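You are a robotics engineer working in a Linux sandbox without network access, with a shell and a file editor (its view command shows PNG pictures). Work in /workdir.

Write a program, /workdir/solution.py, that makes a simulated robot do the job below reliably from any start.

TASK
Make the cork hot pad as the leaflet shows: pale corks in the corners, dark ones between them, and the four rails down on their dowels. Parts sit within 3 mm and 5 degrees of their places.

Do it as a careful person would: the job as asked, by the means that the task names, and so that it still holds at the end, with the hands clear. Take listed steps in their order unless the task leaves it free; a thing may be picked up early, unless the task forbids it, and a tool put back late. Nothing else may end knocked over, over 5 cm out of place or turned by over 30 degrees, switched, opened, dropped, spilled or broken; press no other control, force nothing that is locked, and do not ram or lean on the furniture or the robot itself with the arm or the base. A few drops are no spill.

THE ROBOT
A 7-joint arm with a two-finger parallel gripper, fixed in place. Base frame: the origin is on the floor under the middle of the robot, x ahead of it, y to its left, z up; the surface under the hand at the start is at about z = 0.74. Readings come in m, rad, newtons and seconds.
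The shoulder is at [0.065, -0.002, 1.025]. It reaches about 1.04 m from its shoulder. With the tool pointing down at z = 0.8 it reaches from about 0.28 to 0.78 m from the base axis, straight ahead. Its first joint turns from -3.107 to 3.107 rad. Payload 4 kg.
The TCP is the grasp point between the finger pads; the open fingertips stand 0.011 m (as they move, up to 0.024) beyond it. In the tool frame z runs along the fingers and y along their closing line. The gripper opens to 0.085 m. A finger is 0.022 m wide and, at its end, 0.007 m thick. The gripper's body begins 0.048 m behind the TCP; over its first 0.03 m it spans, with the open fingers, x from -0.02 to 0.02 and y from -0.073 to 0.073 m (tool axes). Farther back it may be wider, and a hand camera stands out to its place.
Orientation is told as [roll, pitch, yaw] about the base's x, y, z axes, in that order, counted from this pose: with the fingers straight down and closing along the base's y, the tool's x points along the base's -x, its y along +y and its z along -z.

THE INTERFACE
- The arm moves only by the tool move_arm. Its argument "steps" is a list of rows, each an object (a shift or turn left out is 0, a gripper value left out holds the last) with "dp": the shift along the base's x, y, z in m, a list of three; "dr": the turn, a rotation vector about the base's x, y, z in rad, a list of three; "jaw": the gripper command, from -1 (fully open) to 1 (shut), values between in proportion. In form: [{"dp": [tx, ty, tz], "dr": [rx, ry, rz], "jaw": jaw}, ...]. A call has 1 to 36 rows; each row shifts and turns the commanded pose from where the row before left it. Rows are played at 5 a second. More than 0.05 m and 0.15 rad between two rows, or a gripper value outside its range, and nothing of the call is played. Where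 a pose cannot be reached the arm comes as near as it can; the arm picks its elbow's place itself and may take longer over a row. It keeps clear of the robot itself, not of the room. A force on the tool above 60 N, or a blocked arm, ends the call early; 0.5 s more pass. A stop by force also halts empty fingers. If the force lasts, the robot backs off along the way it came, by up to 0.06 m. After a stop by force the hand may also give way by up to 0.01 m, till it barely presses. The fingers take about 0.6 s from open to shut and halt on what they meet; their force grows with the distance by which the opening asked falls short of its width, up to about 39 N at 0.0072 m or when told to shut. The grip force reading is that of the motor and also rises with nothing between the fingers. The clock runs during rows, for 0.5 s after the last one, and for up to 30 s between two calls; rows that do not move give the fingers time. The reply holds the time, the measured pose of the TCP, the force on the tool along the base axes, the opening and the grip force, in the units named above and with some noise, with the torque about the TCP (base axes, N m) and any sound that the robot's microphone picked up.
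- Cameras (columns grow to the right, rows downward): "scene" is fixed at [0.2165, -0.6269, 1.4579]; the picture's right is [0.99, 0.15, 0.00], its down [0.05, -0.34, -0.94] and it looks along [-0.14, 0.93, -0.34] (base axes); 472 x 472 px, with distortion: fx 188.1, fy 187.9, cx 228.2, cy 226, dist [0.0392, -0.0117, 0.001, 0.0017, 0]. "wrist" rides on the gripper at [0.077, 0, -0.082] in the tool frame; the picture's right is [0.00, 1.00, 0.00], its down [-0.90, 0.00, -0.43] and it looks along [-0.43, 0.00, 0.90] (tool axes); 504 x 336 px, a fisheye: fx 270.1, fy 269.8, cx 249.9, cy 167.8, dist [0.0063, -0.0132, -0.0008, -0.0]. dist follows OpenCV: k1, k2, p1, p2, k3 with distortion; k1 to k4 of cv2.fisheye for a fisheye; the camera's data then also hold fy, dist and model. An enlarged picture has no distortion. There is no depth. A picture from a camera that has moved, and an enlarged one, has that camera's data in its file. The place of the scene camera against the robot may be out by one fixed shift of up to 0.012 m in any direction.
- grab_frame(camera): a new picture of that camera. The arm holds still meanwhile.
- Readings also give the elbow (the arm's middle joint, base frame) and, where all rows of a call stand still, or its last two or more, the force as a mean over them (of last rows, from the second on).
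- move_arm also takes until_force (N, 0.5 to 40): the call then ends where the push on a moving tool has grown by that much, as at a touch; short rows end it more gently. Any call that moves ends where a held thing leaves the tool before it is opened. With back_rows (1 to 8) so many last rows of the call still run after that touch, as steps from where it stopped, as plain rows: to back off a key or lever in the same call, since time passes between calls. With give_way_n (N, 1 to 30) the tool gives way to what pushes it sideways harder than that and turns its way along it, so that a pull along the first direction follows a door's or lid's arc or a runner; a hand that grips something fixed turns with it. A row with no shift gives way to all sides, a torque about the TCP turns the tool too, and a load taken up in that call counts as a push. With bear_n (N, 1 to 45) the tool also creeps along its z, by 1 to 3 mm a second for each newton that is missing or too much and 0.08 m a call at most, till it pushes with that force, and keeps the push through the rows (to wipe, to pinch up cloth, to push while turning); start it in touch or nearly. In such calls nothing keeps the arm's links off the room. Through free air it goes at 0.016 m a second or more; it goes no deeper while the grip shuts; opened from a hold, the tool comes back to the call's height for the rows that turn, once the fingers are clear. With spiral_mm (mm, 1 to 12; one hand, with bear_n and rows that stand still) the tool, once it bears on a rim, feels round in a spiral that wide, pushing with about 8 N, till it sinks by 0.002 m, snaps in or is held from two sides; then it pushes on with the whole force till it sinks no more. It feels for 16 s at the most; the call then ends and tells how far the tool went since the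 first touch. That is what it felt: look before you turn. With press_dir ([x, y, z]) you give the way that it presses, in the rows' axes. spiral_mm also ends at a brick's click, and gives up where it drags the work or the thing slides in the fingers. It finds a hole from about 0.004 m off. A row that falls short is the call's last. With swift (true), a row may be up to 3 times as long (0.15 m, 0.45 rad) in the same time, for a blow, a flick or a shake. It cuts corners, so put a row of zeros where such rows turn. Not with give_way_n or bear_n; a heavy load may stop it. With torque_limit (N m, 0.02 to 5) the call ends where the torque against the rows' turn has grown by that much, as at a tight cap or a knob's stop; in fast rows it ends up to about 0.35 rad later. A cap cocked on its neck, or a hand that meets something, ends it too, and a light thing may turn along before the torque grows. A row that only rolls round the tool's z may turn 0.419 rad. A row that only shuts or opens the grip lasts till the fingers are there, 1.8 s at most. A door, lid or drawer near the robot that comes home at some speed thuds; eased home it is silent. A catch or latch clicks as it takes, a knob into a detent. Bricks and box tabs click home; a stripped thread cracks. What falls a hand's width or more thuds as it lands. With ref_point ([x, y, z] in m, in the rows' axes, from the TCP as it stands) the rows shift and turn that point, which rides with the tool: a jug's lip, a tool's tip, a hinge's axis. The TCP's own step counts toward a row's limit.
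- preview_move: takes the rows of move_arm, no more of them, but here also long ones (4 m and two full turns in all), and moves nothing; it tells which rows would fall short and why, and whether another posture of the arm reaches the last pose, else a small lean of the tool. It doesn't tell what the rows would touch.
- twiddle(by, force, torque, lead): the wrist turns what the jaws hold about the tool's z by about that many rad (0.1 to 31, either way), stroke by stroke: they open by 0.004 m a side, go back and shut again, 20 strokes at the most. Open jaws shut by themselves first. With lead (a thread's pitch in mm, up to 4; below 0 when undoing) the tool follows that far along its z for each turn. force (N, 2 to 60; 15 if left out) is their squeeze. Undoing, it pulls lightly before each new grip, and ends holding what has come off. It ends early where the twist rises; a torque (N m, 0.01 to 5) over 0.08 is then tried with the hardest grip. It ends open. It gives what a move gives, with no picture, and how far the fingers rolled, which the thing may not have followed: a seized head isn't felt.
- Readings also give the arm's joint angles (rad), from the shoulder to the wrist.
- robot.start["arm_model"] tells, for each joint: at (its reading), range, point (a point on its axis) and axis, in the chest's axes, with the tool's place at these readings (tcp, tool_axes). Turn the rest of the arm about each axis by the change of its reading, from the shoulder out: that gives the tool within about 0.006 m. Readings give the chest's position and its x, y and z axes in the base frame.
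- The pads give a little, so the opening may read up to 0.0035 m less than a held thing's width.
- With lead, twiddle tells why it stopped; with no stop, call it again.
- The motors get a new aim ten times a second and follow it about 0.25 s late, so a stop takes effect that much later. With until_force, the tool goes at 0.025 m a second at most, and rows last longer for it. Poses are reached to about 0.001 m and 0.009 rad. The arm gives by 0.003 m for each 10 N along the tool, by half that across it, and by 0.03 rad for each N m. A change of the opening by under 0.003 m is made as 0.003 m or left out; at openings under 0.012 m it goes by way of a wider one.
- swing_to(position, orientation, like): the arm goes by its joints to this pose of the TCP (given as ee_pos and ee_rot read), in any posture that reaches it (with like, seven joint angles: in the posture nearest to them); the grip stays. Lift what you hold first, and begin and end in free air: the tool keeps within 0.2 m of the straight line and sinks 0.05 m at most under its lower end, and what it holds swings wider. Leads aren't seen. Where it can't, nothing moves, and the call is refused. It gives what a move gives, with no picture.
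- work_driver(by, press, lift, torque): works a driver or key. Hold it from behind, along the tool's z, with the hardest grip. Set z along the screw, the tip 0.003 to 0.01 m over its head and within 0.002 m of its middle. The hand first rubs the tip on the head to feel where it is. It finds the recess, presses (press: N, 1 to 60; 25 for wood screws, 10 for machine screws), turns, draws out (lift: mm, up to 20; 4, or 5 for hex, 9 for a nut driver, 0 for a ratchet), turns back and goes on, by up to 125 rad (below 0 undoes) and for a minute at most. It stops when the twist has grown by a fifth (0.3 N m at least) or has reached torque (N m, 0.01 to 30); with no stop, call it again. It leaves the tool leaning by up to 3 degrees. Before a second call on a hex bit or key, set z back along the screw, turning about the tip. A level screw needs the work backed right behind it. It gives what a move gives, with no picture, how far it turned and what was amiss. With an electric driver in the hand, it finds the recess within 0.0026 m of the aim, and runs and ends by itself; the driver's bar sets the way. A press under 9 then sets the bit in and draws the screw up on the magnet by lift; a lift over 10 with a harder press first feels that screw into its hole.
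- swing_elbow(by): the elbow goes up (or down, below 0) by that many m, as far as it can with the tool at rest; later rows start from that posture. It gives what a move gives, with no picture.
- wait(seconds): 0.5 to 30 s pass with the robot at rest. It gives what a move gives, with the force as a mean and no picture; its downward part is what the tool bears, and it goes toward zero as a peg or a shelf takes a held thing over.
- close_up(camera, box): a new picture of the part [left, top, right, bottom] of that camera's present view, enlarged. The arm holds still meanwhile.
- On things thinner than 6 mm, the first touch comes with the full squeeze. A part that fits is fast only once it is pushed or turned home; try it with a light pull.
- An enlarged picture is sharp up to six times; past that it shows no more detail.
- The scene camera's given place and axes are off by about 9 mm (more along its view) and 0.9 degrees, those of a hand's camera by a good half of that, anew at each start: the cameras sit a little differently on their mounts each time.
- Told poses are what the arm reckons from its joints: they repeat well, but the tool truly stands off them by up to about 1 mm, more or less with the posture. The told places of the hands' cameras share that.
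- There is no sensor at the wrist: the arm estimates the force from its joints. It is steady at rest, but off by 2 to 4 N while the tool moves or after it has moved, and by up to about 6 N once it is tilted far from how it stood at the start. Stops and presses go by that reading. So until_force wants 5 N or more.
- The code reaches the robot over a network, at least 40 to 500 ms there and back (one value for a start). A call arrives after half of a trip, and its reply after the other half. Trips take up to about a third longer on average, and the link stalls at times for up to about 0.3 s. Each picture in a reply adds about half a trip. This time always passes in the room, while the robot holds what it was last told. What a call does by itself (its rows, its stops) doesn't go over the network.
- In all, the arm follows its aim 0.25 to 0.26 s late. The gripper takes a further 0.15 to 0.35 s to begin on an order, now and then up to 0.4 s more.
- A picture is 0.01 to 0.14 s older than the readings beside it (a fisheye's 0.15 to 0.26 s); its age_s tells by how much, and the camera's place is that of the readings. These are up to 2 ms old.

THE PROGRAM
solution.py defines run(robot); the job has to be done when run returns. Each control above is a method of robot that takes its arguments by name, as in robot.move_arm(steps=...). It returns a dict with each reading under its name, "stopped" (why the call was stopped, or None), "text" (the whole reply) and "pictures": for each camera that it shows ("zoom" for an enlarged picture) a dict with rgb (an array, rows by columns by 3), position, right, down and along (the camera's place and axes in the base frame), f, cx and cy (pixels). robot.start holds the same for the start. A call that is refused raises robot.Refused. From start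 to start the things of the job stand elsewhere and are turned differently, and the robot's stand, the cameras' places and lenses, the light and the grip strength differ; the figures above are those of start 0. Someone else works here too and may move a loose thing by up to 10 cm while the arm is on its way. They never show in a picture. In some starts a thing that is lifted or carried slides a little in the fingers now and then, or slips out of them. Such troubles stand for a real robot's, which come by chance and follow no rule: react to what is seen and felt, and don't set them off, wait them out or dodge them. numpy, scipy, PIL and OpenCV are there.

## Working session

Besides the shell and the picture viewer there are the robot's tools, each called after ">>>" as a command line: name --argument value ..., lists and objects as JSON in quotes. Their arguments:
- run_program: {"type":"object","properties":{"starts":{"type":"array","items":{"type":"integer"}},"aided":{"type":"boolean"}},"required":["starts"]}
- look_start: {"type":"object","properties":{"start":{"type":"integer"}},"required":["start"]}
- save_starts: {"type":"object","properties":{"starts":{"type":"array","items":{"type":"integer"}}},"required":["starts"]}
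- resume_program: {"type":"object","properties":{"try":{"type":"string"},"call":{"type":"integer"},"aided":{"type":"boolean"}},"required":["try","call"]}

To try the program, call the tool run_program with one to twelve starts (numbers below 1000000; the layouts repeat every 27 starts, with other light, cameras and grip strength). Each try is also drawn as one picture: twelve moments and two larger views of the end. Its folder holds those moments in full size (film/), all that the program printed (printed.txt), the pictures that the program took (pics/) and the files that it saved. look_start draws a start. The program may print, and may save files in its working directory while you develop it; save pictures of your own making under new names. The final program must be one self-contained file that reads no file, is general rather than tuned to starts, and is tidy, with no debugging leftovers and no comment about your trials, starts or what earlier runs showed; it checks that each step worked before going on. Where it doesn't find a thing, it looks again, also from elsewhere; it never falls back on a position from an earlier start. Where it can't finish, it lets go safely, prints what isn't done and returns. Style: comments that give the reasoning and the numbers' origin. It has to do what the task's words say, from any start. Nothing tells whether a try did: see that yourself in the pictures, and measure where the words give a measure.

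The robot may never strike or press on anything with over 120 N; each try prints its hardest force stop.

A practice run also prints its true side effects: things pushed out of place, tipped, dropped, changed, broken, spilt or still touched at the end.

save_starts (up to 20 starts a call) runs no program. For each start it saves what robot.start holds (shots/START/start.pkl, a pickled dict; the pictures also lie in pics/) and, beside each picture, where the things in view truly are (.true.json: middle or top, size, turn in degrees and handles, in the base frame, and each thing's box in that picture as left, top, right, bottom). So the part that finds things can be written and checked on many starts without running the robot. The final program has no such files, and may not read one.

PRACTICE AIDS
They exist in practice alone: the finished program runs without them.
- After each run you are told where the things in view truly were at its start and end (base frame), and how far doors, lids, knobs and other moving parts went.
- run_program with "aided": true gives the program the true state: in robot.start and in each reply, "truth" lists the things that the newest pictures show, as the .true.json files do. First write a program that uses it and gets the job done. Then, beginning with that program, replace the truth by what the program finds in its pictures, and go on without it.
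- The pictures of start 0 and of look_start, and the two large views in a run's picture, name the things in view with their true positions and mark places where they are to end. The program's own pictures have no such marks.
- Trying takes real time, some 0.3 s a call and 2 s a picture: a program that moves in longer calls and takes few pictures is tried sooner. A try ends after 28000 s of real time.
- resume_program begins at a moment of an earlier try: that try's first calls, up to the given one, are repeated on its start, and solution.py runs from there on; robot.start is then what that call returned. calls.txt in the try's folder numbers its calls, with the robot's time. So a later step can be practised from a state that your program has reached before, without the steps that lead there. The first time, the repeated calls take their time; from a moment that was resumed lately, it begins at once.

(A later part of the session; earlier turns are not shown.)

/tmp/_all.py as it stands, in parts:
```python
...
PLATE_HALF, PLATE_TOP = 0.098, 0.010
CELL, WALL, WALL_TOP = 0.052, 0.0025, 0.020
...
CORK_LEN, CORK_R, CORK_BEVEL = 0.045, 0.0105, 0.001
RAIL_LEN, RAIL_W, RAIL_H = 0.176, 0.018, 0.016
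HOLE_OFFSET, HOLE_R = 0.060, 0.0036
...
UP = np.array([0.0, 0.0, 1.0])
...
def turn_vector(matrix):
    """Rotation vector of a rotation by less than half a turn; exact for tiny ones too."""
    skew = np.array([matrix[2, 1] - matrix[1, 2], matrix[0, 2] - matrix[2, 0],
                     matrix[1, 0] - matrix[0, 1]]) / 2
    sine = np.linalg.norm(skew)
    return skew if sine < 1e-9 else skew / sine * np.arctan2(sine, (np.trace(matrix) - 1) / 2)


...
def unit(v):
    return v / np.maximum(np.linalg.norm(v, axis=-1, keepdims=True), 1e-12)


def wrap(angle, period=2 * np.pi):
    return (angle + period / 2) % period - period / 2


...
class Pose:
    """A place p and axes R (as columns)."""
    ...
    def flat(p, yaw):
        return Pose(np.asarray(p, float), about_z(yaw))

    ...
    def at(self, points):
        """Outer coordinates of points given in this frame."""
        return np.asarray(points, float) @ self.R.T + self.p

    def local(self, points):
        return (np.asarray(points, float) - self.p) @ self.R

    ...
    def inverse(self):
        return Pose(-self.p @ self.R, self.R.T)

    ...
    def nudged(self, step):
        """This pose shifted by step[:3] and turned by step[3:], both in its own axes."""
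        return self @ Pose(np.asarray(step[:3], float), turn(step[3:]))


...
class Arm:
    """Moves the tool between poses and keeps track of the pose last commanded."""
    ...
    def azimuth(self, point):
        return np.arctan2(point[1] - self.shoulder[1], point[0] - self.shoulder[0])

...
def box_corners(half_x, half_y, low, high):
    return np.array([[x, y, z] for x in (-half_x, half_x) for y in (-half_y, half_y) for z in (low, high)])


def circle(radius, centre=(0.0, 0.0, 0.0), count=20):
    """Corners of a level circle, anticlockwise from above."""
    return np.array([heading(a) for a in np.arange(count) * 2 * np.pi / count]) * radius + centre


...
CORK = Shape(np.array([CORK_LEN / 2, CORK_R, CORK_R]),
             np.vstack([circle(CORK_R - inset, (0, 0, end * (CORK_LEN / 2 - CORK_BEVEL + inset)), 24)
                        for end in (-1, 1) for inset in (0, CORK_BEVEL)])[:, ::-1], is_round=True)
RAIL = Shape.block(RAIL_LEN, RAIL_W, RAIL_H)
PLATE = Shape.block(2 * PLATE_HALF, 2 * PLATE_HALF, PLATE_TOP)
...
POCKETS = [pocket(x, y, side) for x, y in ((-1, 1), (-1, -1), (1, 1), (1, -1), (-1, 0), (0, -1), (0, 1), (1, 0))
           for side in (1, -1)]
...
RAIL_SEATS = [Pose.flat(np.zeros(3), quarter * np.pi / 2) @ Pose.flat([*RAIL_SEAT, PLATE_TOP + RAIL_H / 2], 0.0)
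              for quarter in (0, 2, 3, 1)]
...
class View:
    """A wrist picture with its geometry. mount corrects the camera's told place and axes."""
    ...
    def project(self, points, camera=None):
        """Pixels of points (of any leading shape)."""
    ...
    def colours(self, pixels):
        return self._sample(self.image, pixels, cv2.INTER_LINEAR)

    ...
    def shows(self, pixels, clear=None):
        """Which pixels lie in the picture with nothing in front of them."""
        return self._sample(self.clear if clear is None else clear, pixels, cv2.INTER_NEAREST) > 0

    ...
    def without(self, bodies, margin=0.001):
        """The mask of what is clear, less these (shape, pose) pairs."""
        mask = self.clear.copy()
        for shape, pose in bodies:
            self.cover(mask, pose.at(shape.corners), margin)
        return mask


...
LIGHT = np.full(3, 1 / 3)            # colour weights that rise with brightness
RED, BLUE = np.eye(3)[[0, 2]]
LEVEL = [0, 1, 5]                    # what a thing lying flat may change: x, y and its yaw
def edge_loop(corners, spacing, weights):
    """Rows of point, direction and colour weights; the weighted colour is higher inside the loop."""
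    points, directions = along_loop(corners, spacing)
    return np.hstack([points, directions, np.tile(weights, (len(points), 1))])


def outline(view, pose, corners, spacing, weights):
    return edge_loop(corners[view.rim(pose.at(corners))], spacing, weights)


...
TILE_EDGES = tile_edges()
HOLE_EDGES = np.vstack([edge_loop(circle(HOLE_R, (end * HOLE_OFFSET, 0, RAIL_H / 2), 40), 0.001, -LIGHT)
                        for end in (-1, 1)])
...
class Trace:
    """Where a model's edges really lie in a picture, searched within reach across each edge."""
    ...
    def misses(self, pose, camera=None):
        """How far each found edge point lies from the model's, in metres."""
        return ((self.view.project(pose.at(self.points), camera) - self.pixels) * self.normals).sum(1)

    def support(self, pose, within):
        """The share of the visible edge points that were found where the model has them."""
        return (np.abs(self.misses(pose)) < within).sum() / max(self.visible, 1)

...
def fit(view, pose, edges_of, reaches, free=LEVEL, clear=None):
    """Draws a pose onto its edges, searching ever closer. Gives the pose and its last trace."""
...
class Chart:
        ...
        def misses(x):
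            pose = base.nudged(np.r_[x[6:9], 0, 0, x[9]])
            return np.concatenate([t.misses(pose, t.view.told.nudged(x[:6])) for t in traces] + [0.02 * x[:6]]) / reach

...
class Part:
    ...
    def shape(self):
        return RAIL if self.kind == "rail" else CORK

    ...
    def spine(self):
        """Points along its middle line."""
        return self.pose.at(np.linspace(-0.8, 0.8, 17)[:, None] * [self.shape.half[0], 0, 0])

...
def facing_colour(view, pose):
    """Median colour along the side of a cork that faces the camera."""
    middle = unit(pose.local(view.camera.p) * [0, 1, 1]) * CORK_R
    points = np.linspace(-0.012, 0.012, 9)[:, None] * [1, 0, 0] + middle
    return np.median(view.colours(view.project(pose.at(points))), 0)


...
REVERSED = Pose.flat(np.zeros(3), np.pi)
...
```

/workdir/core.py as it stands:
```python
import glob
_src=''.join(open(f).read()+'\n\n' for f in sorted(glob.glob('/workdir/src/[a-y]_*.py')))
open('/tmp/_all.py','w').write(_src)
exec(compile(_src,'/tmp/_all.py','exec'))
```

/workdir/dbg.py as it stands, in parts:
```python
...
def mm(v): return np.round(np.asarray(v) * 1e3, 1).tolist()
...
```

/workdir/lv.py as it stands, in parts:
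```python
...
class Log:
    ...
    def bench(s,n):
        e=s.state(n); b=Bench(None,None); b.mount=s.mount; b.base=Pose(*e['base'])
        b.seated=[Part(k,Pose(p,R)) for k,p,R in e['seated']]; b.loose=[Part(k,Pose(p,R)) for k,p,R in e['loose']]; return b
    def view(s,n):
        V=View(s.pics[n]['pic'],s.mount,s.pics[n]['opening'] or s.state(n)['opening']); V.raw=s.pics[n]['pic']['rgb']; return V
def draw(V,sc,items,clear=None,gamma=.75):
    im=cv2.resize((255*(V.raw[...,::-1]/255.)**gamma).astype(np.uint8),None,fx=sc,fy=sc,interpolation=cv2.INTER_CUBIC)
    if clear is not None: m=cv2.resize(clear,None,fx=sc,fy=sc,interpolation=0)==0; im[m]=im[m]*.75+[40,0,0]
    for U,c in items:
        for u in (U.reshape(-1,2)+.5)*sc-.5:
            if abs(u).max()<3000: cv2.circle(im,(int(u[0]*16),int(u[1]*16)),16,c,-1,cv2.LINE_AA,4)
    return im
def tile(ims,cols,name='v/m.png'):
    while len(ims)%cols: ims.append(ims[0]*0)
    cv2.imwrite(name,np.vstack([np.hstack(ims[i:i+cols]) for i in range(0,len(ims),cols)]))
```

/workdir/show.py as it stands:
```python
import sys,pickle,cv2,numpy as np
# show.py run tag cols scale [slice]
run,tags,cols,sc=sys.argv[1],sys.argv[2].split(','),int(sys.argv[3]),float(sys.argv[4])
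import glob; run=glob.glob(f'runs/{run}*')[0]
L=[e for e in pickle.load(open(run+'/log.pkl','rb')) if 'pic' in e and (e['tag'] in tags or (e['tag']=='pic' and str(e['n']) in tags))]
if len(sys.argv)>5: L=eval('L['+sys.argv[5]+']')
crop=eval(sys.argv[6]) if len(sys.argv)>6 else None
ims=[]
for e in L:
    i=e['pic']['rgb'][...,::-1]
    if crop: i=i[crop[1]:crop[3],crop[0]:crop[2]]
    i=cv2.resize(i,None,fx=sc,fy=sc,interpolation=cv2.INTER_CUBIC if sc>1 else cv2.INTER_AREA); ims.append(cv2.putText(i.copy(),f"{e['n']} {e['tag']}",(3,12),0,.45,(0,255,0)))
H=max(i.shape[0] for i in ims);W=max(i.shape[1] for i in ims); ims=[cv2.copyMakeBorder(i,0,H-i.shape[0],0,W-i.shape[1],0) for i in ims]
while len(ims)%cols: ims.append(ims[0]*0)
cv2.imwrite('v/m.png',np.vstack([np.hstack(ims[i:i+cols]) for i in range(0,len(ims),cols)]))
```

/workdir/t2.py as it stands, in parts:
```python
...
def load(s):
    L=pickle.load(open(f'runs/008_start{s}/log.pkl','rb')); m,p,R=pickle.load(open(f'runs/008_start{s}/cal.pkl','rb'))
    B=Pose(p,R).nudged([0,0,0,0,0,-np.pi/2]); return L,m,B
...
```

View /workdir/v/m.png

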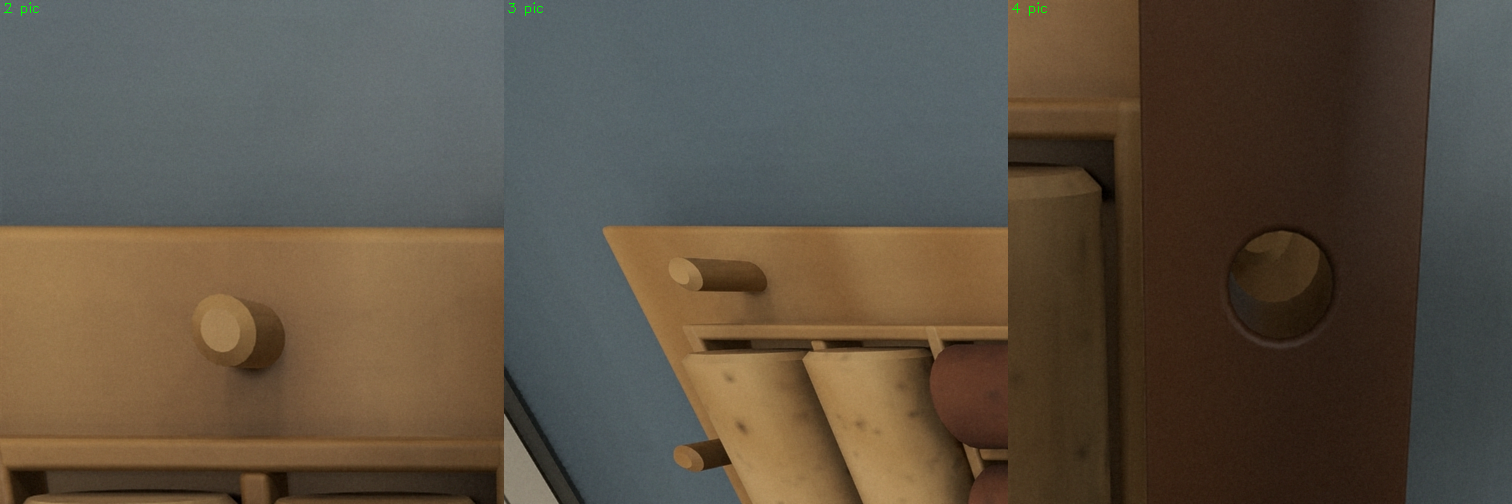

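```bash
cd /workdir && cat > t8.py <<'E'
from lv import *
G=Log('011'); L=pickle.load(open('runs/012_start4/log.pkl','rb'))
H=Pose(*[e for e in G.L if e['tag']=='hover' and e['n']==267][0]['in_hand'])
lines={int(l.split()[0]):l.strip() for l in open('runs/012_start4/log.txt') if l[0].isdigit()}
b=G.base; tile_e=lambda v,p: TILE_EDGES
for e in L:
    if e['n']<6: continue
    V=View(e['pic'],G.mount,e['opening'])
    b,t=fit(V,b,tile_e,(.002,.001,.001))
    r,t2=fit(V,V.tool@H,lambda v,p: HOLE_EDGES,(.002,.001,.001),LEVEL)
    d=(b@RAIL_SEATS[0]).inverse()@V.tool@H; d2=(V.tool@H).inverse()@r
    print(e['n'],' '.join(lines[e['n']-1].split()[2:6])[:18].ljust(18),'base',mm(G.base.local(b.p)[:2]),round(np.degrees(b.yaw-G.base.yaw),2),'rail',mm(d.p),round(np.degrees(wrap(d.yaw,np.pi)),2),'inhand',mm(d2.p[:2]),round(np.degrees(d2.yaw),2))
E
python3 t8.py
```

```text
6 above 0 0 0        base [-0.5, 0.7] -0.14 rail [0.7, -0.9, 16.3] 0.12 inhand [0.1, 0.6] 0.28
8 down err [0.3, 0.6 base [-0.8, 0.8] -0.09 rail [1.0, -0.9, 11.3] 0.07 inhand [0.1, 0.7] 0.33
11 above 0 0.5 0      base [-0.6, 0.6] -0.14 rail [1.0, -1.0, 16.1] 0.13 inhand [0.0, 0.7] 0.4
13 down err [0.5, 0.2 base [-0.6, 0.6] -0.01 rail [0.8, -0.8, 11.7] -0.02 inhand [0.0, 0.5] 0.13
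16 above 0 1 0        base [-0.7, 0.5] -0.07 rail [0.7, 0.1, 16.4] 0.04 inhand [0.1, 0.3] 0.11
18 down err [0.4, 1.0 base [-0.6, 0.8] -0.18 rail [1.0, -0.1, 11.0] 0.14 inhand [0.2, 0.4] 0.19
21 above 0 1.5 0      base [-0.7, 0.9] -0.11 rail [0.9, 0.5, 16.0] 0.09 inhand [0.2, 0.0] -0.16
23 down err [0.7, 1.4 base [-0.4, 0.6] 0.0 rail [0.8, -0.0, 10.8] -0.09 inhand [0.2, 0.1] -0.06
26 above 0 2 0        base [-0.6, 1.0] -0.1 rail [1.1, 0.3, 16.1] 0.08 inhand [0.2, 0.3] 0.15
28 down err [-0.2, 1. base [-0.8, 1.0] -0.2 rail [0.6, 0.1, 12.7] 0.11 inhand [0.1, 0.5] 0.29
31 above 0 -0.5 0     base [-0.8, 1.0] 0.06 rail [0.7, -1.9, 16.5] -0.07 inhand [0.1, 0.4] 0.13
33 down err [0.4, 0.5 base [-0.6, 0.6] 0.04 rail [0.6, -0.8, 11.1] -0.12 inhand [0.1, 0.3] 0.13
36 above 0 -1 0       base [-0.8, -0.4] -0.11 rail [0.8, -1.2, 15.6] 0.09 inhand [0.1, 0.2] 0.02
38 down err [-0.2, -0 base [-0.8, -0.3] -0.23 rail [1.0, -0.9, 10.7] 0.18 inhand [0.1, 0.2] -0.01
41 above 0 -1.5 0     base [-0.6, -0.6] -0.07 rail [0.6, -0.8, 16.0] 0.05 inhand [0.0, 0.5] 0.3
43 down err [0.2, -1. base [-1.1, -0.2] -0.14 rail [1.1, -1.1, 11.2] 0.03 inhand [0.1, 0.4] 0.19
46 above 0 -2 0       base [-0.8, -1.3] 0.03 rail [0.8, -0.9, 15.4] -0.05 inhand [0.1, 0.4] 0.2
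48 down err [0.3, -1. base [-1.0, -1.2] 0.16 rail [0.7, -0.8, 10.5] -0.19 inhand [0.0, 0.4] 0.18
51 above 0.7 0 0      base [-0.7, -1.4] 0.05 rail [1.6, 0.4, 15.7] -0.06 inhand [0.1, 0.4] 0.19
53 down err [0.9, 0.6 base [-1.0, -1.4] 0.01 rail [1.7, 1.5, 13.8] -0.0 inhand [0.2, 0.3] 0.14
56 above 1.4 0 0      base [-0.8, -1.4] 0.06 rail [1.7, 0.9, 15.7] -0.06 inhand [0.1, 0.3] 0.19
58 down err [1.2, 0.6 base [-0.8, -1.6] -0.03 rail [1.8, 1.6, 13.6] 0.0 inhand [0.1, 0.4] 0.33
61 above 2.1 0 0      base [-0.8, -1.1] 0.09 rail [2.8, 0.9, 15.4] -0.1 inhand [0.1, 0.4] 0.24
63 down err [2.4, 0.9 base [-0.8, -1.2] 0.02 rail [3.0, 1.6, 13.7] -0.05 inhand [0.1, 0.7] 0.57
66 above -0.7 0 0     base [-0.8, -1.2] -0.01 rail [-0.2, 0.9, 15.4] -0.02 inhand [0.2, 0.3] 0.22
68 down err [-0.9, 0. base [-0.9, -1.4] 0.1 rail [-0.4, 1.2, 13.5] -0.03 inhand [0.2, 0.3] 0.21
71 above -1.4 0 0     base [-0.7, -1.4] -0.08 rail [-1.0, 0.9, 15.0] 0.05 inhand [0.2, 0.1] 0.12
73 down err [-1.7, 0. base [-0.7, -1.3] -0.03 rail [-1.0, 1.8, 13.5] 0.02 inhand [0.2, 0.5] 0.39
76 above -2.1 0 0     base [-0.8, -1.4] 0.11 rail [-1.9, 0.9, 14.8] -0.12 inhand [0.1, 0.5] 0.41
78 down err [-2.2, 0. base [-0.8, -1.5] 0.09 rail [-1.8, 1.6, 13.5] -0.07 inhand [0.2, 0.5] 0.42
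81 above 0 0 0.5      base [-0.6, -1.3] 0.04 rail [0.6, 0.5, 15.4] 0.45 inhand [0.2, 0.8] 0.66
83 down err [0.1, -0. base [-0.9, -1.4] -0.01 rail [0.9, 0.8, 13.1] 0.56 inhand [0.3, 0.6] 0.49
86 above 0 0 1        base [-1.0, -1.4] 0.03 rail [0.4, 0.9, 14.4] 0.95 inhand [0.4, 0.2] 0.05
88 down err [-0.1, 0. base [-0.7, -1.4] -0.02 rail [0.4, 1.2, 11.6] 0.99 inhand [0.5, 0.1] 0.0
91 above 0 0 -0.5     base [-0.9, -1.1] -0.01 rail [0.5, 0.9, 14.6] -0.33 inhand [0.5, 0.1] -0.1
93 down err [-0.0, -0 base [-0.6, -1.3] -0.0 rail [0.5, 0.2, 12.0] -0.25 inhand [0.3, 0.5] 0.46
96 above 0 0 -1       base [-0.8, -1.2] -0.13 rail [0.7, 0.4, 14.6] -0.76 inhand [0.3, 0.4] 0.41
98 down err [-0.0, 0. base [-0.8, -1.5] 0.08 rail [0.3, 1.0, 12.4] -0.89 inhand [0.2, 0.4] 0.44
```

```bash
cd /workdir && cat > t9.py <<'E'
from lv import *
G=Log('011'); L12=pickle.load(open('runs/012_start4/log.pkl','rb'))
hov=[e for e in G.L if e['tag']=='hover']
H=Pose(*[e for e in hov if e['n']==267][0]['in_hand'])
cal=sorted(G.pics)[2:10]
def bev(half,c):
    return np.vstack([box_corners(*(half-c*(1-e))[:2],-(half-c*(1-e))[2],(half-c*(1-e))[2]) for e in np.eye(3)])
def edges(c):
    C=bev(PLATE.half,c)+UP*PLATE_TOP/2
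    return lambda V,p: np.vstack([outline(V,p,C,.004,V.warm),TILE_EDGES])
def clear_of(V,n):
    b=G.bench(n); h=[e for e in hov if n-3<=e['n']<=n]; bodies=[(p.shape,G.base@p.pose) for p in b.seated] if n>40 else []
    if h: bodies.append((RAIL if n>=267 else CORK,V.tool@Pose(*h[-1]['in_hand'])))
    return V.without(bodies)
def bundle(ns,c,ff,tilt):
    W=[G.view(n) for n in ns]; C=[clear_of(V,n) for V,n in zip(W,ns)]; f0=W[0].focal.copy(); E=edges(c)
    x=np.r_[G.mount,np.zeros(7)]
    def setx(x,W=W):
        for V in W: V.camera=V.told.nudged(x[:6]); V.focal=f0*(1+x[12]*ff)
        return G.base.nudged(np.r_[x[6:9],x[9:11]*tilt,x[11]])
    for reach in (.002,.001):
        b=setx(x); T=[Trace(V,b,E(V,b),reach,c) for V,c in zip(W,C)]
        def mis(x):
            b=setx(x); return np.concatenate([t.misses(b) for t in T]+[.02*x[:6],.001*x[6:]])/reach
        r=least_squares(mis,x,loss='soft_l1',f_scale=.2,x_scale=.001); x=r.x
    B=setx(x); o=[]
    print(len(ns),c,ff,tilt,(x*1e3).round(1),round(r.cost,1),'per view',np.array([np.median(abs(t.misses(B)))*1e3 for t in T[:8]]))
    for e in L12:
        if e['n'] in (8,13,18,23):
            V=View(e['pic'],G.mount,e['opening']); setx(x,[V]); cl=clear_of(V,267)
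            p,t=fit(V,B,E,(.002,.001,.001),LEVEL,cl); p2,t=fit(V,B,lambda v,p:TILE_EDGES,(.002,.001,.001),LEVEL,cl); p3,t=fit(V,B,E,(.002,.001,.001),LEVEL+[2],cl)
            r,t2=fit(V,V.tool@H,lambda v,p: HOLE_EDGES,(.002,.001,.001),[0,1,2]); 
            o.append(np.r_[B.local(p.p)[:2],B.local(p2.p)[:2],B.local(p3.p),(p@RAIL_SEATS[0]).local(r.p),(p3@RAIL_SEATS[0]).local(r.p),(V.tool@H).local(r.p)]*1e3)
    o=np.mean(o,0); print('      both',o[:2],'tile',o[2:4],'zfree',o[4:7],'rail-seat',o[7:10],o[10:13],'inhand',o[13:])
for c in (0,.0004,.0007,.001): bundle(cal,c,0,0)
for ff,tilt in ((1,0),(0,1),(1,1)): bundle(cal,.0007,ff,tilt)
for ff,tilt in ((0,0),(1,0),(0,1),(1,1)): bundle(cal+[e['n'] for e in hov[:17]],.0007,ff,tilt)
E
python3 t9.py
```

```text
8 0 0 0 [-3.6  2.8 -1.8  0.1 -0.3 -4.8 -0.  -0.   0.  -0.   0.  -0.   0. ] 57.1 per view [0.17 0.12 0.17 0.15 0.3  0.19 0.23 0.26]
      both [-0.43  0.69] tile [-0.59  0.7 ] zfree [-0.07  0.19  0.74] rail-seat [ 1.26 -0.56 12.52] [ 0.38 -0.12 11.77] inhand [-0.1   0.2   1.34]
8 0.0004 0 0 [-3.6  2.9 -1.5  0.5 -0.1 -4.8 -0.   0.   0.1  0.   0.  -0.   0. ] 50.1 per view [0.15 0.07 0.16 0.15 0.25 0.14 0.21 0.26]
      both [-0.23  0.45] tile [-0.44  0.47] zfree [-0.14  0.16  0.43] rail-seat [ 0.46 -0.35 12.11] [ 0.33 -0.07 11.68] inhand [0.02 0.17 1.06]
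8 0.0007 0 0 [-3.6  2.9 -1.4  0.8 -0.1 -4.8 -0.   0.   0.2  0.   0.  -0.1  0. ] 46.8 per view [0.12 0.07 0.16 0.15 0.23 0.12 0.16 0.23]
      both [-0.22  0.27] tile [-0.34  0.29] zfree [-0.17  0.12  0.24] rail-seat [ 0.34 -0.17 11.85] [ 0.28 -0.02 11.61] inhand [0.11 0.17 0.89]
8 0.001 0 0 [-3.6  3.  -1.2  1.2 -0.2 -4.8 -0.  -0.   0.4 -0.   0.  -0.2  0. ] 47.4 per view [0.1  0.11 0.16 0.15 0.24 0.1  0.15 0.22]
      both [-0.22  0.1 ] tile [-0.24  0.11] zfree [-0.21  0.07  0.06] rail-seat [ 0.23 -0.02 11.54] [ 0.22  0.01 11.48] inhand [0.23 0.19 0.69]
8 0.0007 1 0 [-3.6  2.9 -0.6  0.6 -0.2 -4.8 -0.  -0.   0.3  0.  -0.  -0.2 -3.5] 45.1 per view [0.09 0.09 0.13 0.13 0.24 0.1  0.13 0.21]
      both [-0.23  0.13] tile [-0.25  0.12] zfree [-0.23  0.11  0.04] rail-seat [ 0.35 -0.01 11.57] [ 0.32  0.01 11.53] inhand [0.27 0.17 0.68]
8 0.0007 0 1 [-3.6  2.9 -1.4  0.8  0.  -4.9 -0.   0.   0.3 -0.7 -0.3 -0.1  0. ] 46.5 per view [0.12 0.07 0.16 0.15 0.23 0.12 0.16 0.23]
      both [-0.23  0.24] tile [-0.33  0.26] zfree [-0.18  0.1   0.23] rail-seat [ 0.36 -0.17 11.79] [ 0.3  -0.02 11.56] inhand [0.11 0.16 0.9 ]
8 0.0007 1 1 [-3.6  2.9 -0.6  0.6 -0.1 -4.8 -0.   0.   0.3 -0.8 -0.3 -0.  -3.4] 44.9 per view [0.1  0.11 0.13 0.13 0.25 0.11 0.13 0.23]
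      both [-0.23  0.1 ] tile [-0.24  0.1 ] zfree [-0.22  0.09  0.04] rail-seat [ 0.35 -0.01 11.53] [ 0.35  0.   11.5 ] inhand [0.25 0.16 0.71]
25 0.0007 0 0 [-3.4  3.  -1.3  1.2 -1.2 -3.5 -0.1 -0.   0.4  0.   0.  -2.4  0. ] 111.6 per view [0.1  0.16 0.2  0.12 0.28 0.1  0.14 0.34]
      both [-0.02  0.23] tile [-0.09  0.23] zfree [0.01 0.15 0.12] rail-seat [ 0.3  -0.18 11.67] [ 0.28 -0.1  11.55] inhand [0.15 0.26 0.86]
25 0.0007 1 0 [-3.4  3.  -1.1  1.2 -1.2 -3.5 -0.1 -0.   0.4 -0.  -0.  -2.4 -1.4] 110.5 per view [0.09 0.17 0.18 0.13 0.29 0.1  0.13 0.33]
      both [-0.01  0.2 ] tile [-0.05  0.2 ] zfree [-0.    0.15  0.07] rail-seat [ 0.3  -0.13 11.58] [ 0.26 -0.09 11.5 ] inhand [0.19 0.26 0.82]
25 0.0007 0 1 [-3.4  3.  -1.4  1.2 -1.2 -3.5 -0.1 -0.   0.4 -0.5 -0.1 -2.4  0. ] 110.7 per view [0.1  0.16 0.19 0.13 0.29 0.11 0.14 0.34]
      both [-0.01  0.21] tile [-0.08  0.22] zfree [0.02 0.11 0.15] rail-seat [ 0.3  -0.17 11.63] [ 0.26 -0.07 11.47] inhand [0.14 0.24 0.87]
25 0.0007 1 1 [-3.4  3.  -1.1  1.1 -1.1 -3.4 -0.1 -0.   0.4 -0.5 -0.2 -2.3 -1.3] 109.7 per view [0.09 0.16 0.17 0.13 0.29 0.1  0.13 0.32]
      both [-0.    0.18] tile [-0.04  0.18] zfree [0.02 0.13 0.07] rail-seat [ 0.29 -0.13 11.54] [ 0.28 -0.08 11.47] inhand [0.19 0.24 0.82]
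```

```bash
cd /workdir && cat > t10.py <<'E'
from lv import *
import json
for s in range(27):
    st=pickle.load(open(f'shots/{s}/start.pkl','rb'))
    class R: start=st
    A=Arm(R)
    T=json.load(open(glob.glob(f'shots/{s}/pics/*scene*.true.json')[0]))
    T=T if isinstance(T,list) else T.get('things',T)
    if s==0: print(T[0])
    b=[t for t in T if 'base' in t['name']][0]
    key=[k for k in b if 'turn' in k][0]
    B=Pose.flat([*b['middle'][:2],.74],np.radians(b[key]))
    az=A.azimuth(B.p)
    while abs(wrap(B.yaw+np.pi/2-az))>np.pi/2: B=B@REVERSED
    d=[np.linalg.norm((B.at(q.p)-A.shoulder)[:2]) for q in RAIL_SEATS]; dc=max(np.linalg.norm((B.at(q.p)-A.shoulder)[:2]) for _,q in POCKETS)
    free=1
    for t in T:
        if t is b or not ('cork' in t['name'] or 'rail' in t['name']): continue
        P=Part('rail' if 'rail' in t['name'] else 'x',Pose.flat(t['middle'],np.radians(t[key])))
        c=B.local(P.pose.at(np.linspace(-1,1,30)[:,None]*[P.shape.half[0],0,0])); m=(abs(c[:,0])<.108)&(c[:,1]<0)
        if m.any(): free=min(free,(-c[m,1]).min()-.108)
    print(s,'shoulder',A.shoulder.round(3)[2],'off',round(np.degrees(wrap(B.yaw+np.pi/2-az))),'rails',np.array(d)*1e3,'cork',round(dc*1e3),'free',round(free*1e3))
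E
python3 t10.py
```

```text
{'name': 'hot pad base', 'centre': [0.487, 0.484, 0.754], 'size': [0.196, 0.196, 0.028], 'yaw': -46.0, 'tilt': 0, 'foot_top_z': [0.74, 0.768], 'box': [278, 261, 323, 287]}Traceback (most recent call last):
  File "/workdir/t10.py", line 11, in <module>
    key=[k for k in b if 'turn' in k][0]
        ~~~~~~~~~~~~~~~~~~~~~~~~~~~~~^^^
IndexError: list index out of range
```

```bash
cd /workdir && sed -i "s/key=\[k for k in b if 'turn' in k\]\[0\]/key='yaw'/; s/'middle'/'centre'/g" t10.py && python3 t10.py
```

```text
{'name': 'hot pad base', 'centre': [0.487, 0.484, 0.754], 'size': [0.196, 0.196, 0.028], 'yaw': -46.0, 'tilt': 0, 'foot_top_z': [0.74, 0.768], 'box': [278, 261, 323, 287]}
0 shoulder 1.025 off -5 rails [556.7  734.57 649.81 653.65] cork 716 free 55
1 shoulder 1.025 off -11 rails [562.08 739.13 665.1  647.99] cork 726 free 56
2 shoulder 1.025 off 3 rails [554.36 729.95 633.94 662.02] cork 712 free 44
3 shoulder 1.025 off -2 rails [476.26 653.76 566.01 577.81] cork 634 free 37
4 shoulder 1.025 off 7 rails [470.68 643.76 543.46 583.63] cork 629 free 46
5 shoulder 1.025 off 5 rails [492.51 667.32 570.07 602.42] cork 650 free 18
6 shoulder 1.025 off 5 rails [592.97 767.54 668.75 702.5 ] cork 751 free 32
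7 shoulder 1.025 off 2 rails [570.54 746.64 651.89 676.78] cork 727 free 24
8 shoulder 1.025 off 3 rails [482.33 658.25 563.94 589.84] cork 639 free 34
9 shoulder 1.025 off 6 rails [451.8  626.   527.99 563.23] cork 610 free 37
10 shoulder 1.025 off 11 rails [458.36 628.39 523.84 574.94] cork 618 free 27
11 shoulder 1.025 off -9 rails [478.17 655.81 578.77 569.  ] cork 641 free 17
12 shoulder 1.025 off 2 rails [435.97 612.29 519.84 542.9 ] cork 593 free 31
13 shoulder 1.025 off 2 rails [503.41 679.63 585.96 609.9 ] cork 660 free 22
14 shoulder 1.025 off 6 rails [499.56 673.66 574.84 610.68] cork 658 free 45
15 shoulder 1.025 off 12 rails [557.55 726.98 620.61 673.95] cork 717 free 39
16 shoulder 1.025 off 3 rails [519.62 695.49 600.57 626.92] cork 677 free 26
17 shoulder 1.025 off -4 rails [537.61 715.42 629.81 635.76] cork 696 free 51
18 shoulder 1.025 off 3 rails [507.37 683.33 588.83 614.53] cork 664 free 24
19 shoulder 1.025 off 2 rails [434.64 611.01 518.73 541.45] cork 591 free 24
20 shoulder 1.025 off 3 rails [442.43 617.94 523.03 551.38] cork 600 free 31
21 shoulder 1.025 off 6 rails [450.11 624.15 525.84 561.83] cork 609 free 19
22 shoulder 1.025 off 4 rails [422.04 597.49 502.76 531.37] cork 580 free 27
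23 shoulder 1.025 off -2 rails [590.78 768.38 680.18 690.5 ] cork 748 free 20
24 shoulder 1.025 off 0 rails [521.2  698.12 606.78 625.17] cork 677 free 33
25 shoulder 1.025 off 6 rails [549.46 723.57 624.24 660.14] cork 708 free 48
26 shoulder 1.025 off 7 rails [494.43 667.64 567.24 606.99] cork 653 free 32
```

```bash
cd /workdir && cat > t11.py <<'E'
from lv import *
def meas(V,B,seat,clear=None):
    pose=B@seat
    r,g,b=facing_colour(V,pose); k=np.sqrt(-V.warm[2]/.9)
    # wall top between the two corks of the cell
    cell=np.round(seat.p/CELL)*CELL*[1,1,0]+UP*WALL_TOP
    w=np.median(V.colours(V.project(B.at(cell)+np.linspace(-.015,.015,9)[:,None]*pose.R[:,0]))@LIGHT)
    return g/r*k, b/r*k*k, (r+g+b)/3, w
for run in ('008_start33','008_start42','008_start43','008_start52','009_start30','011'):
    try: G=Log(run)
    except Exception as e: print(run,e); continue
    ns=sorted(G.pics)
    for n in ns[2:10:3]+([267,288,330] if run=='011' else []):
        V=G.view(n); m=np.array([meas(V,G.base,s) for _,s in POCKETS[:8]])
        print(run,n,'g/r',m[:,0],'b/r',m[:,1],'L',m[:,2].round())
    o=[]
    for n in ns[10:15]:
        V=G.view(n)
        for p in G.bench(ns[-1] if run!='011' else 31).loose:
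            if p.kind=='pale' and V.shows(V.project(p.spine())).all() and np.linalg.norm((p.pose.p-V.camera.p)[:2])<.2:
                r,g,b=facing_colour(V,p.pose); k=np.sqrt(-V.warm[2]/.9); o.append((g/r*k,b/r*k*k,(r+g+b)/3))
    if o: print('   loose',np.min(o,0),np.max(o,0))
E
python3 t11.py; python3 show.py 011 after 4 0.9 0:16:2
```

```text
008_start33 list index out of range
008_start42 list index out of range
008_start43 list index out of range
008_start52 list index out of range
009_start30 list index out of range
011 6 g/r [0.73 0.76 0.72 0.73 0.78 0.77 0.74 0.78] b/r [0.45 0.51 0.44 0.45 0.52 0.51 0.49 0.52] L [ 92. 108.  95.  91. 120. 116. 102. 105.]
011 12 g/r [0.74 0.76 0.67 0.69 0.74 0.75 0.73 0.79] b/r [0.45 0.47 0.33 0.4  0.46 0.48 0.48 0.52] L [100. 111.  53.  71. 105. 110.  88. 119.]
011 19 g/r [0.73 0.76 0.68 0.7  0.75 0.77 0.77 0.78] b/r [0.44 0.48 0.37 0.39 0.46 0.48 0.52 0.54] L [114. 121.  77.  82. 116. 127. 136. 145.]
011 267 g/r [0.76 0.76 0.73 0.89 0.76 0.77 0.77 0.73] b/r [0.47 0.46 0.41 0.76 0.47 0.48 0.47 0.43] L [125. 127.  63.  26. 131. 136. 112.  82.]
011 288 g/r [0.87 0.75 0.75 0.73 0.79 0.79 0.74 0.74] b/r [0.74 0.45 0.47 0.44 0.52 0.51 0.46 0.45] L [ 76.  94.  90.  92. 128. 137.  99. 103.]
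011 330 g/r [0.79 0.77 0.75 0.74 0.73 0.74 0.89 0.87] b/r [0.51 0.49 0.47 0.45 0.43 0.45 0.5  0.58] L [140. 134. 103. 101.  89.  90.  49.  21.]
   loose [  0.76   0.44 107.53] [  0.79   0.5  160.5 ]
```

View /workdir/v/m.png

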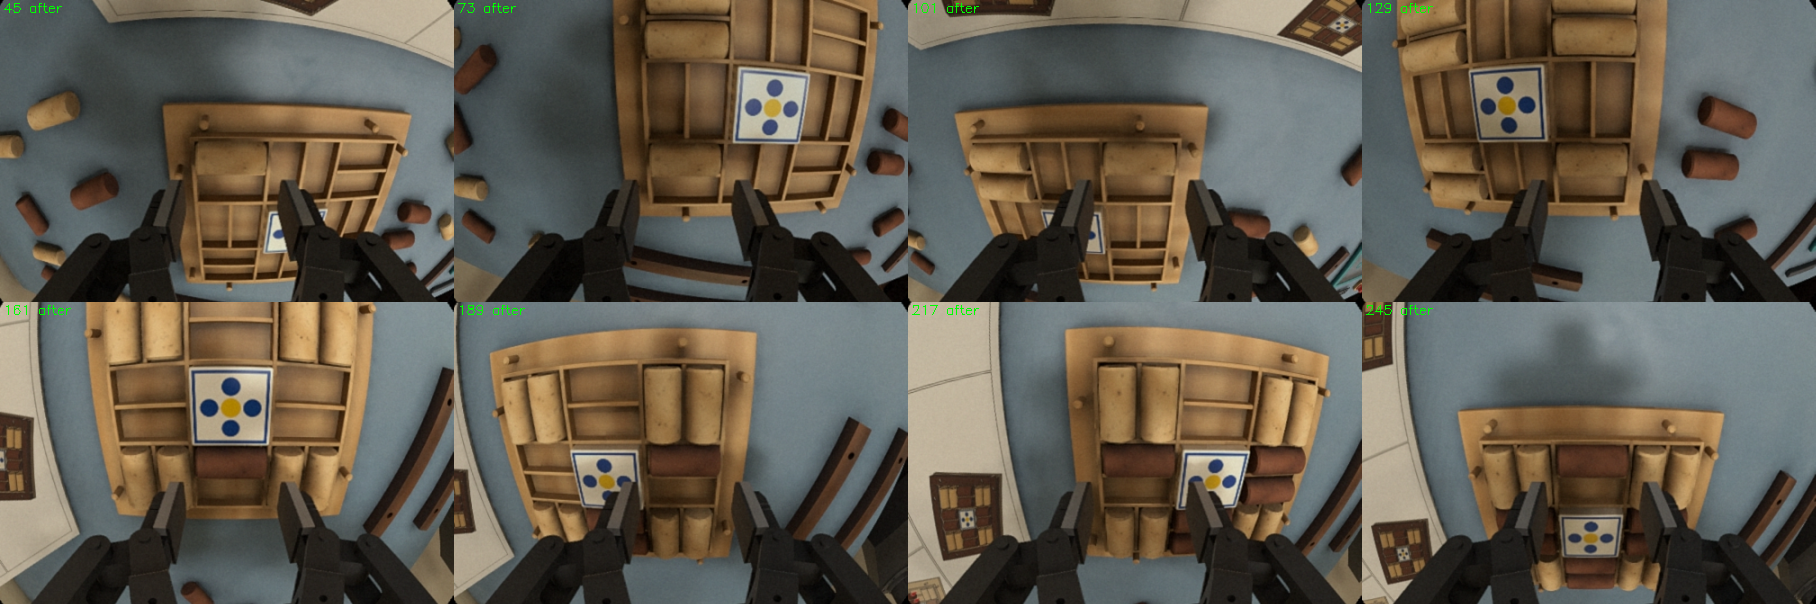

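```bash
cd /workdir && cat > t12.py <<'E'
from lv import *
G=Log('011')
aft=[e for e in G.L if e['tag']=='after'][:16]; hov=[e for e in G.L if e['tag']=='hover']
def patch(V,pose):
    u=unit(pose.local(V.camera.p)*[0,1,1]); w=np.cross(u,[1,0,0])
    a,b=np.meshgrid(np.arange(-.03,.03,.0004),np.arange(-.016,.016,.0004))
    P=a[...,None]*[1,0,0]+b[...,None]*w+np.sqrt(np.maximum(CORK_R**2-b**2,0))[...,None]*u
    px=V.project(pose.at(P)); return np.clip(V.colours(px)*1.3,0,255)*(.5+.5*V.shows(px)[...,None])
ims=[]
for k in range(8):
    seat=POCKETS[k][1]; V=G.view(aft[k]['n']); ims.append(patch(V,G.base@seat))
for k in range(8):
    seat=POCKETS[k][1]; n=max(h['n'] for h in hov if h['n']<aft[k]['n']); V=G.view(n); ims.append(patch(V,G.base@seat))
for n in (6,12,19,245):
  for k in range(8): ims.append(patch(G.view(n),G.base@POCKETS[k][1]))
tile([cv2.resize(cv2.copyMakeBorder(i[...,::-1].astype(np.uint8),2,2,2,2,0),None,fx=1.4,fy=1.4) for i in ims],8)
E
python3 t12.py
```

```text
(no output)
```

View /workdir/v/m.png

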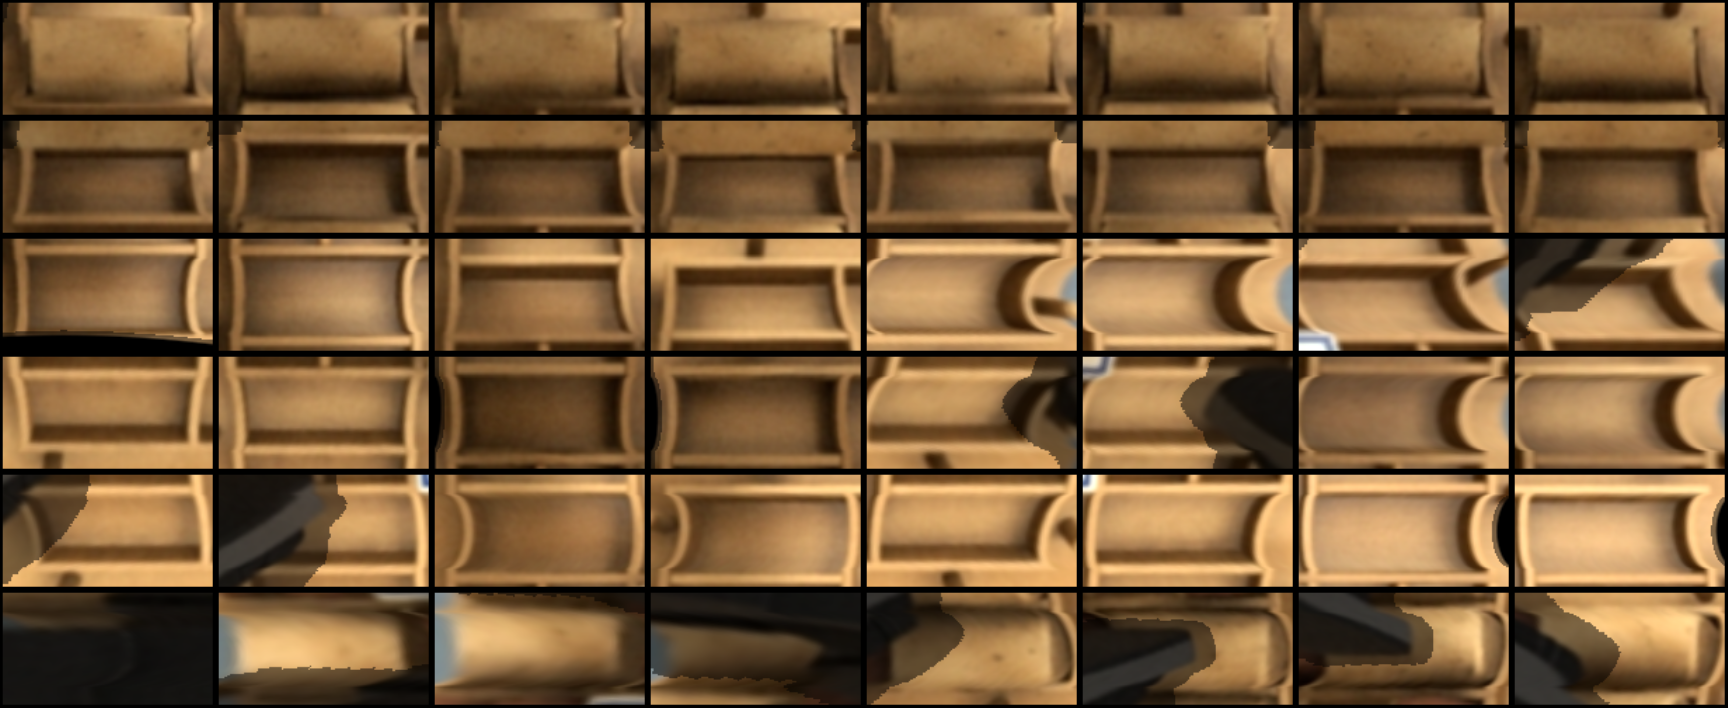

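```bash
cd /workdir && cat > t13.py <<'E'
from lv import *
exec(open('t9.py').read().split("def bundle")[0])
mount=np.array([-3.6,2.95,-1.3,1.0,-.15,-4.8])*1e-3
def mk(c,w,holes,hr=.0034):
    C=bev(RAIL.half,c); HE=np.vstack([edge_loop(circle(hr,(e*HOLE_OFFSET,0,RAIL_H/2),40),.001,-LIGHT) for e in (-1,1)])
    return lambda V,p: np.vstack([outline(V,p,C,.002,w)]+[HE]*holes)
S=[(View(e['pic'],mount,e['opening']),H) for e in L12 if 6<=e['n']<=48]
S2=[]
for n in (267,269,288,290,309,311,330):
    S2.append((View(G.pics[n]['pic'],mount,.018),Pose(*[e for e in hov if e['n']<=n][-1]['in_hand'])))
def f(V,H,E):
    p,t=fit(V,V.tool@H,E,(.003,.002,.001),[0,1,2,4,5]); d=(V.tool@H).inverse()@p; s=np.sign(H.R[0,0]); r=np.degrees(turn_vector(d.R))
    return np.r_[d.p*1e3*[s,s,1],r[1]*s,r[2],t.support(p,.0005)]
for c,w,h in ((0.0001,-BLUE,1),(.0004,-BLUE,1),(.0004,-BLUE,0),(.0004,-np.array([0,.5,.5]),1)):
    E=mk(c,w,h); o=np.array([f(V,H,E) for V,H in S]); print(c,w,h,o.mean(0),o.std(0))
    for V,H in S2: print('      ',f(V,H,E))
E=mk(.0004,-BLUE,1); ims=[]
for V,H in S2[:1]+S2[2:3]+S2[4:5]+S2[6:]:
    V.raw=V.image; p=V.tool@H; t=Trace(V,p,E(V,p),.002); ims.append(draw(V,4,[(V.project(p.at(E(V,p)[:,:3])),(0,255,0)),(t.pixels,(0,0,255))])[:,800:1250])
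tile(ims,4)
E
python3 t13.py
```

```text
0.0001 [-0. -0. -1.] 1 [-0.23 -0.01  0.86 -0.17  0.05  0.85] [0.02 0.01 0.09 0.08 0.04 0.02]
       [-0.31  0.02  0.97 -0.3  -0.09  0.87]
       [-0.26  0.    0.84 -0.17 -0.09  0.82]
       [ 0.05 -0.04  0.34 -0.14  0.04  0.92]
       [ 0.6  -0.13  1.87 -1.16 -0.06  0.88]
       [-0.16 -0.07  1.14 -0.49  0.15  0.73]
       [-0.1  -0.11  0.89 -0.28  0.08  0.5 ]
       [-0.13 -0.07  1.52  0.03  0.13  0.78]
0.0004 [-0. -0. -1.] 1 [-0.2  -0.03  0.92 -0.12  0.05  0.84] [0.02 0.02 0.08 0.07 0.04 0.02]
       [-0.29 -0.01  1.01 -0.24 -0.09  0.87]
       [-0.23 -0.03  0.88 -0.13 -0.08  0.82]
       [ 0.08 -0.05  0.44 -0.1   0.04  0.93]
       [ 0.16 -0.14  0.95 -0.57 -0.    0.83]
       [-0.13 -0.06  1.19 -0.41  0.16  0.73]
       [-0.07 -0.15  0.96 -0.22  0.06  0.5 ]
       [-0.1  -0.1   1.55  0.12  0.13  0.79]
0.0004 [-0. -0. -1.] 0 [-0.41  0.08  1.79 -0.85  0.12  0.82] [0.17 0.14 1.1  0.83 0.1  0.02]
       [-0.34  0.01  1.09 -0.32 -0.1   0.91]
       [-0.26 -0.02  0.86 -0.16 -0.09  0.78]
       [ 0.13 -0.04  0.29  0.04  0.03  0.93]
       [-0.32 -0.14  3.03 -2.05 -0.1   0.92]
       [-0.9  -0.22  6.71 -4.41 -0.15  0.82]
       [-1.36 -0.16 11.88 -7.94 -0.05  0.48]
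       [-0.78  0.5   6.21 -3.31  0.55  0.87]
0.0004 [-0.  -0.5 -0.5] 1 [-0.2  -0.04  0.92 -0.11  0.05  0.84] [0.02 0.01 0.07 0.06 0.04 0.02]
       [-0.28 -0.02  1.02 -0.25 -0.09  0.87]
       [-0.22 -0.02  0.88 -0.13 -0.09  0.82]
       [ 0.09 -0.04  0.38 -0.05  0.05  0.94]
       [ 0.13 -0.14  0.93 -0.58  0.01  0.84]
       [-0.13 -0.05  1.21 -0.43  0.15  0.69]
       [-0.07 -0.18  0.95 -0.21  0.03  0.51]
       [-0.11 -0.1   1.55  0.1   0.14  0.78]
```

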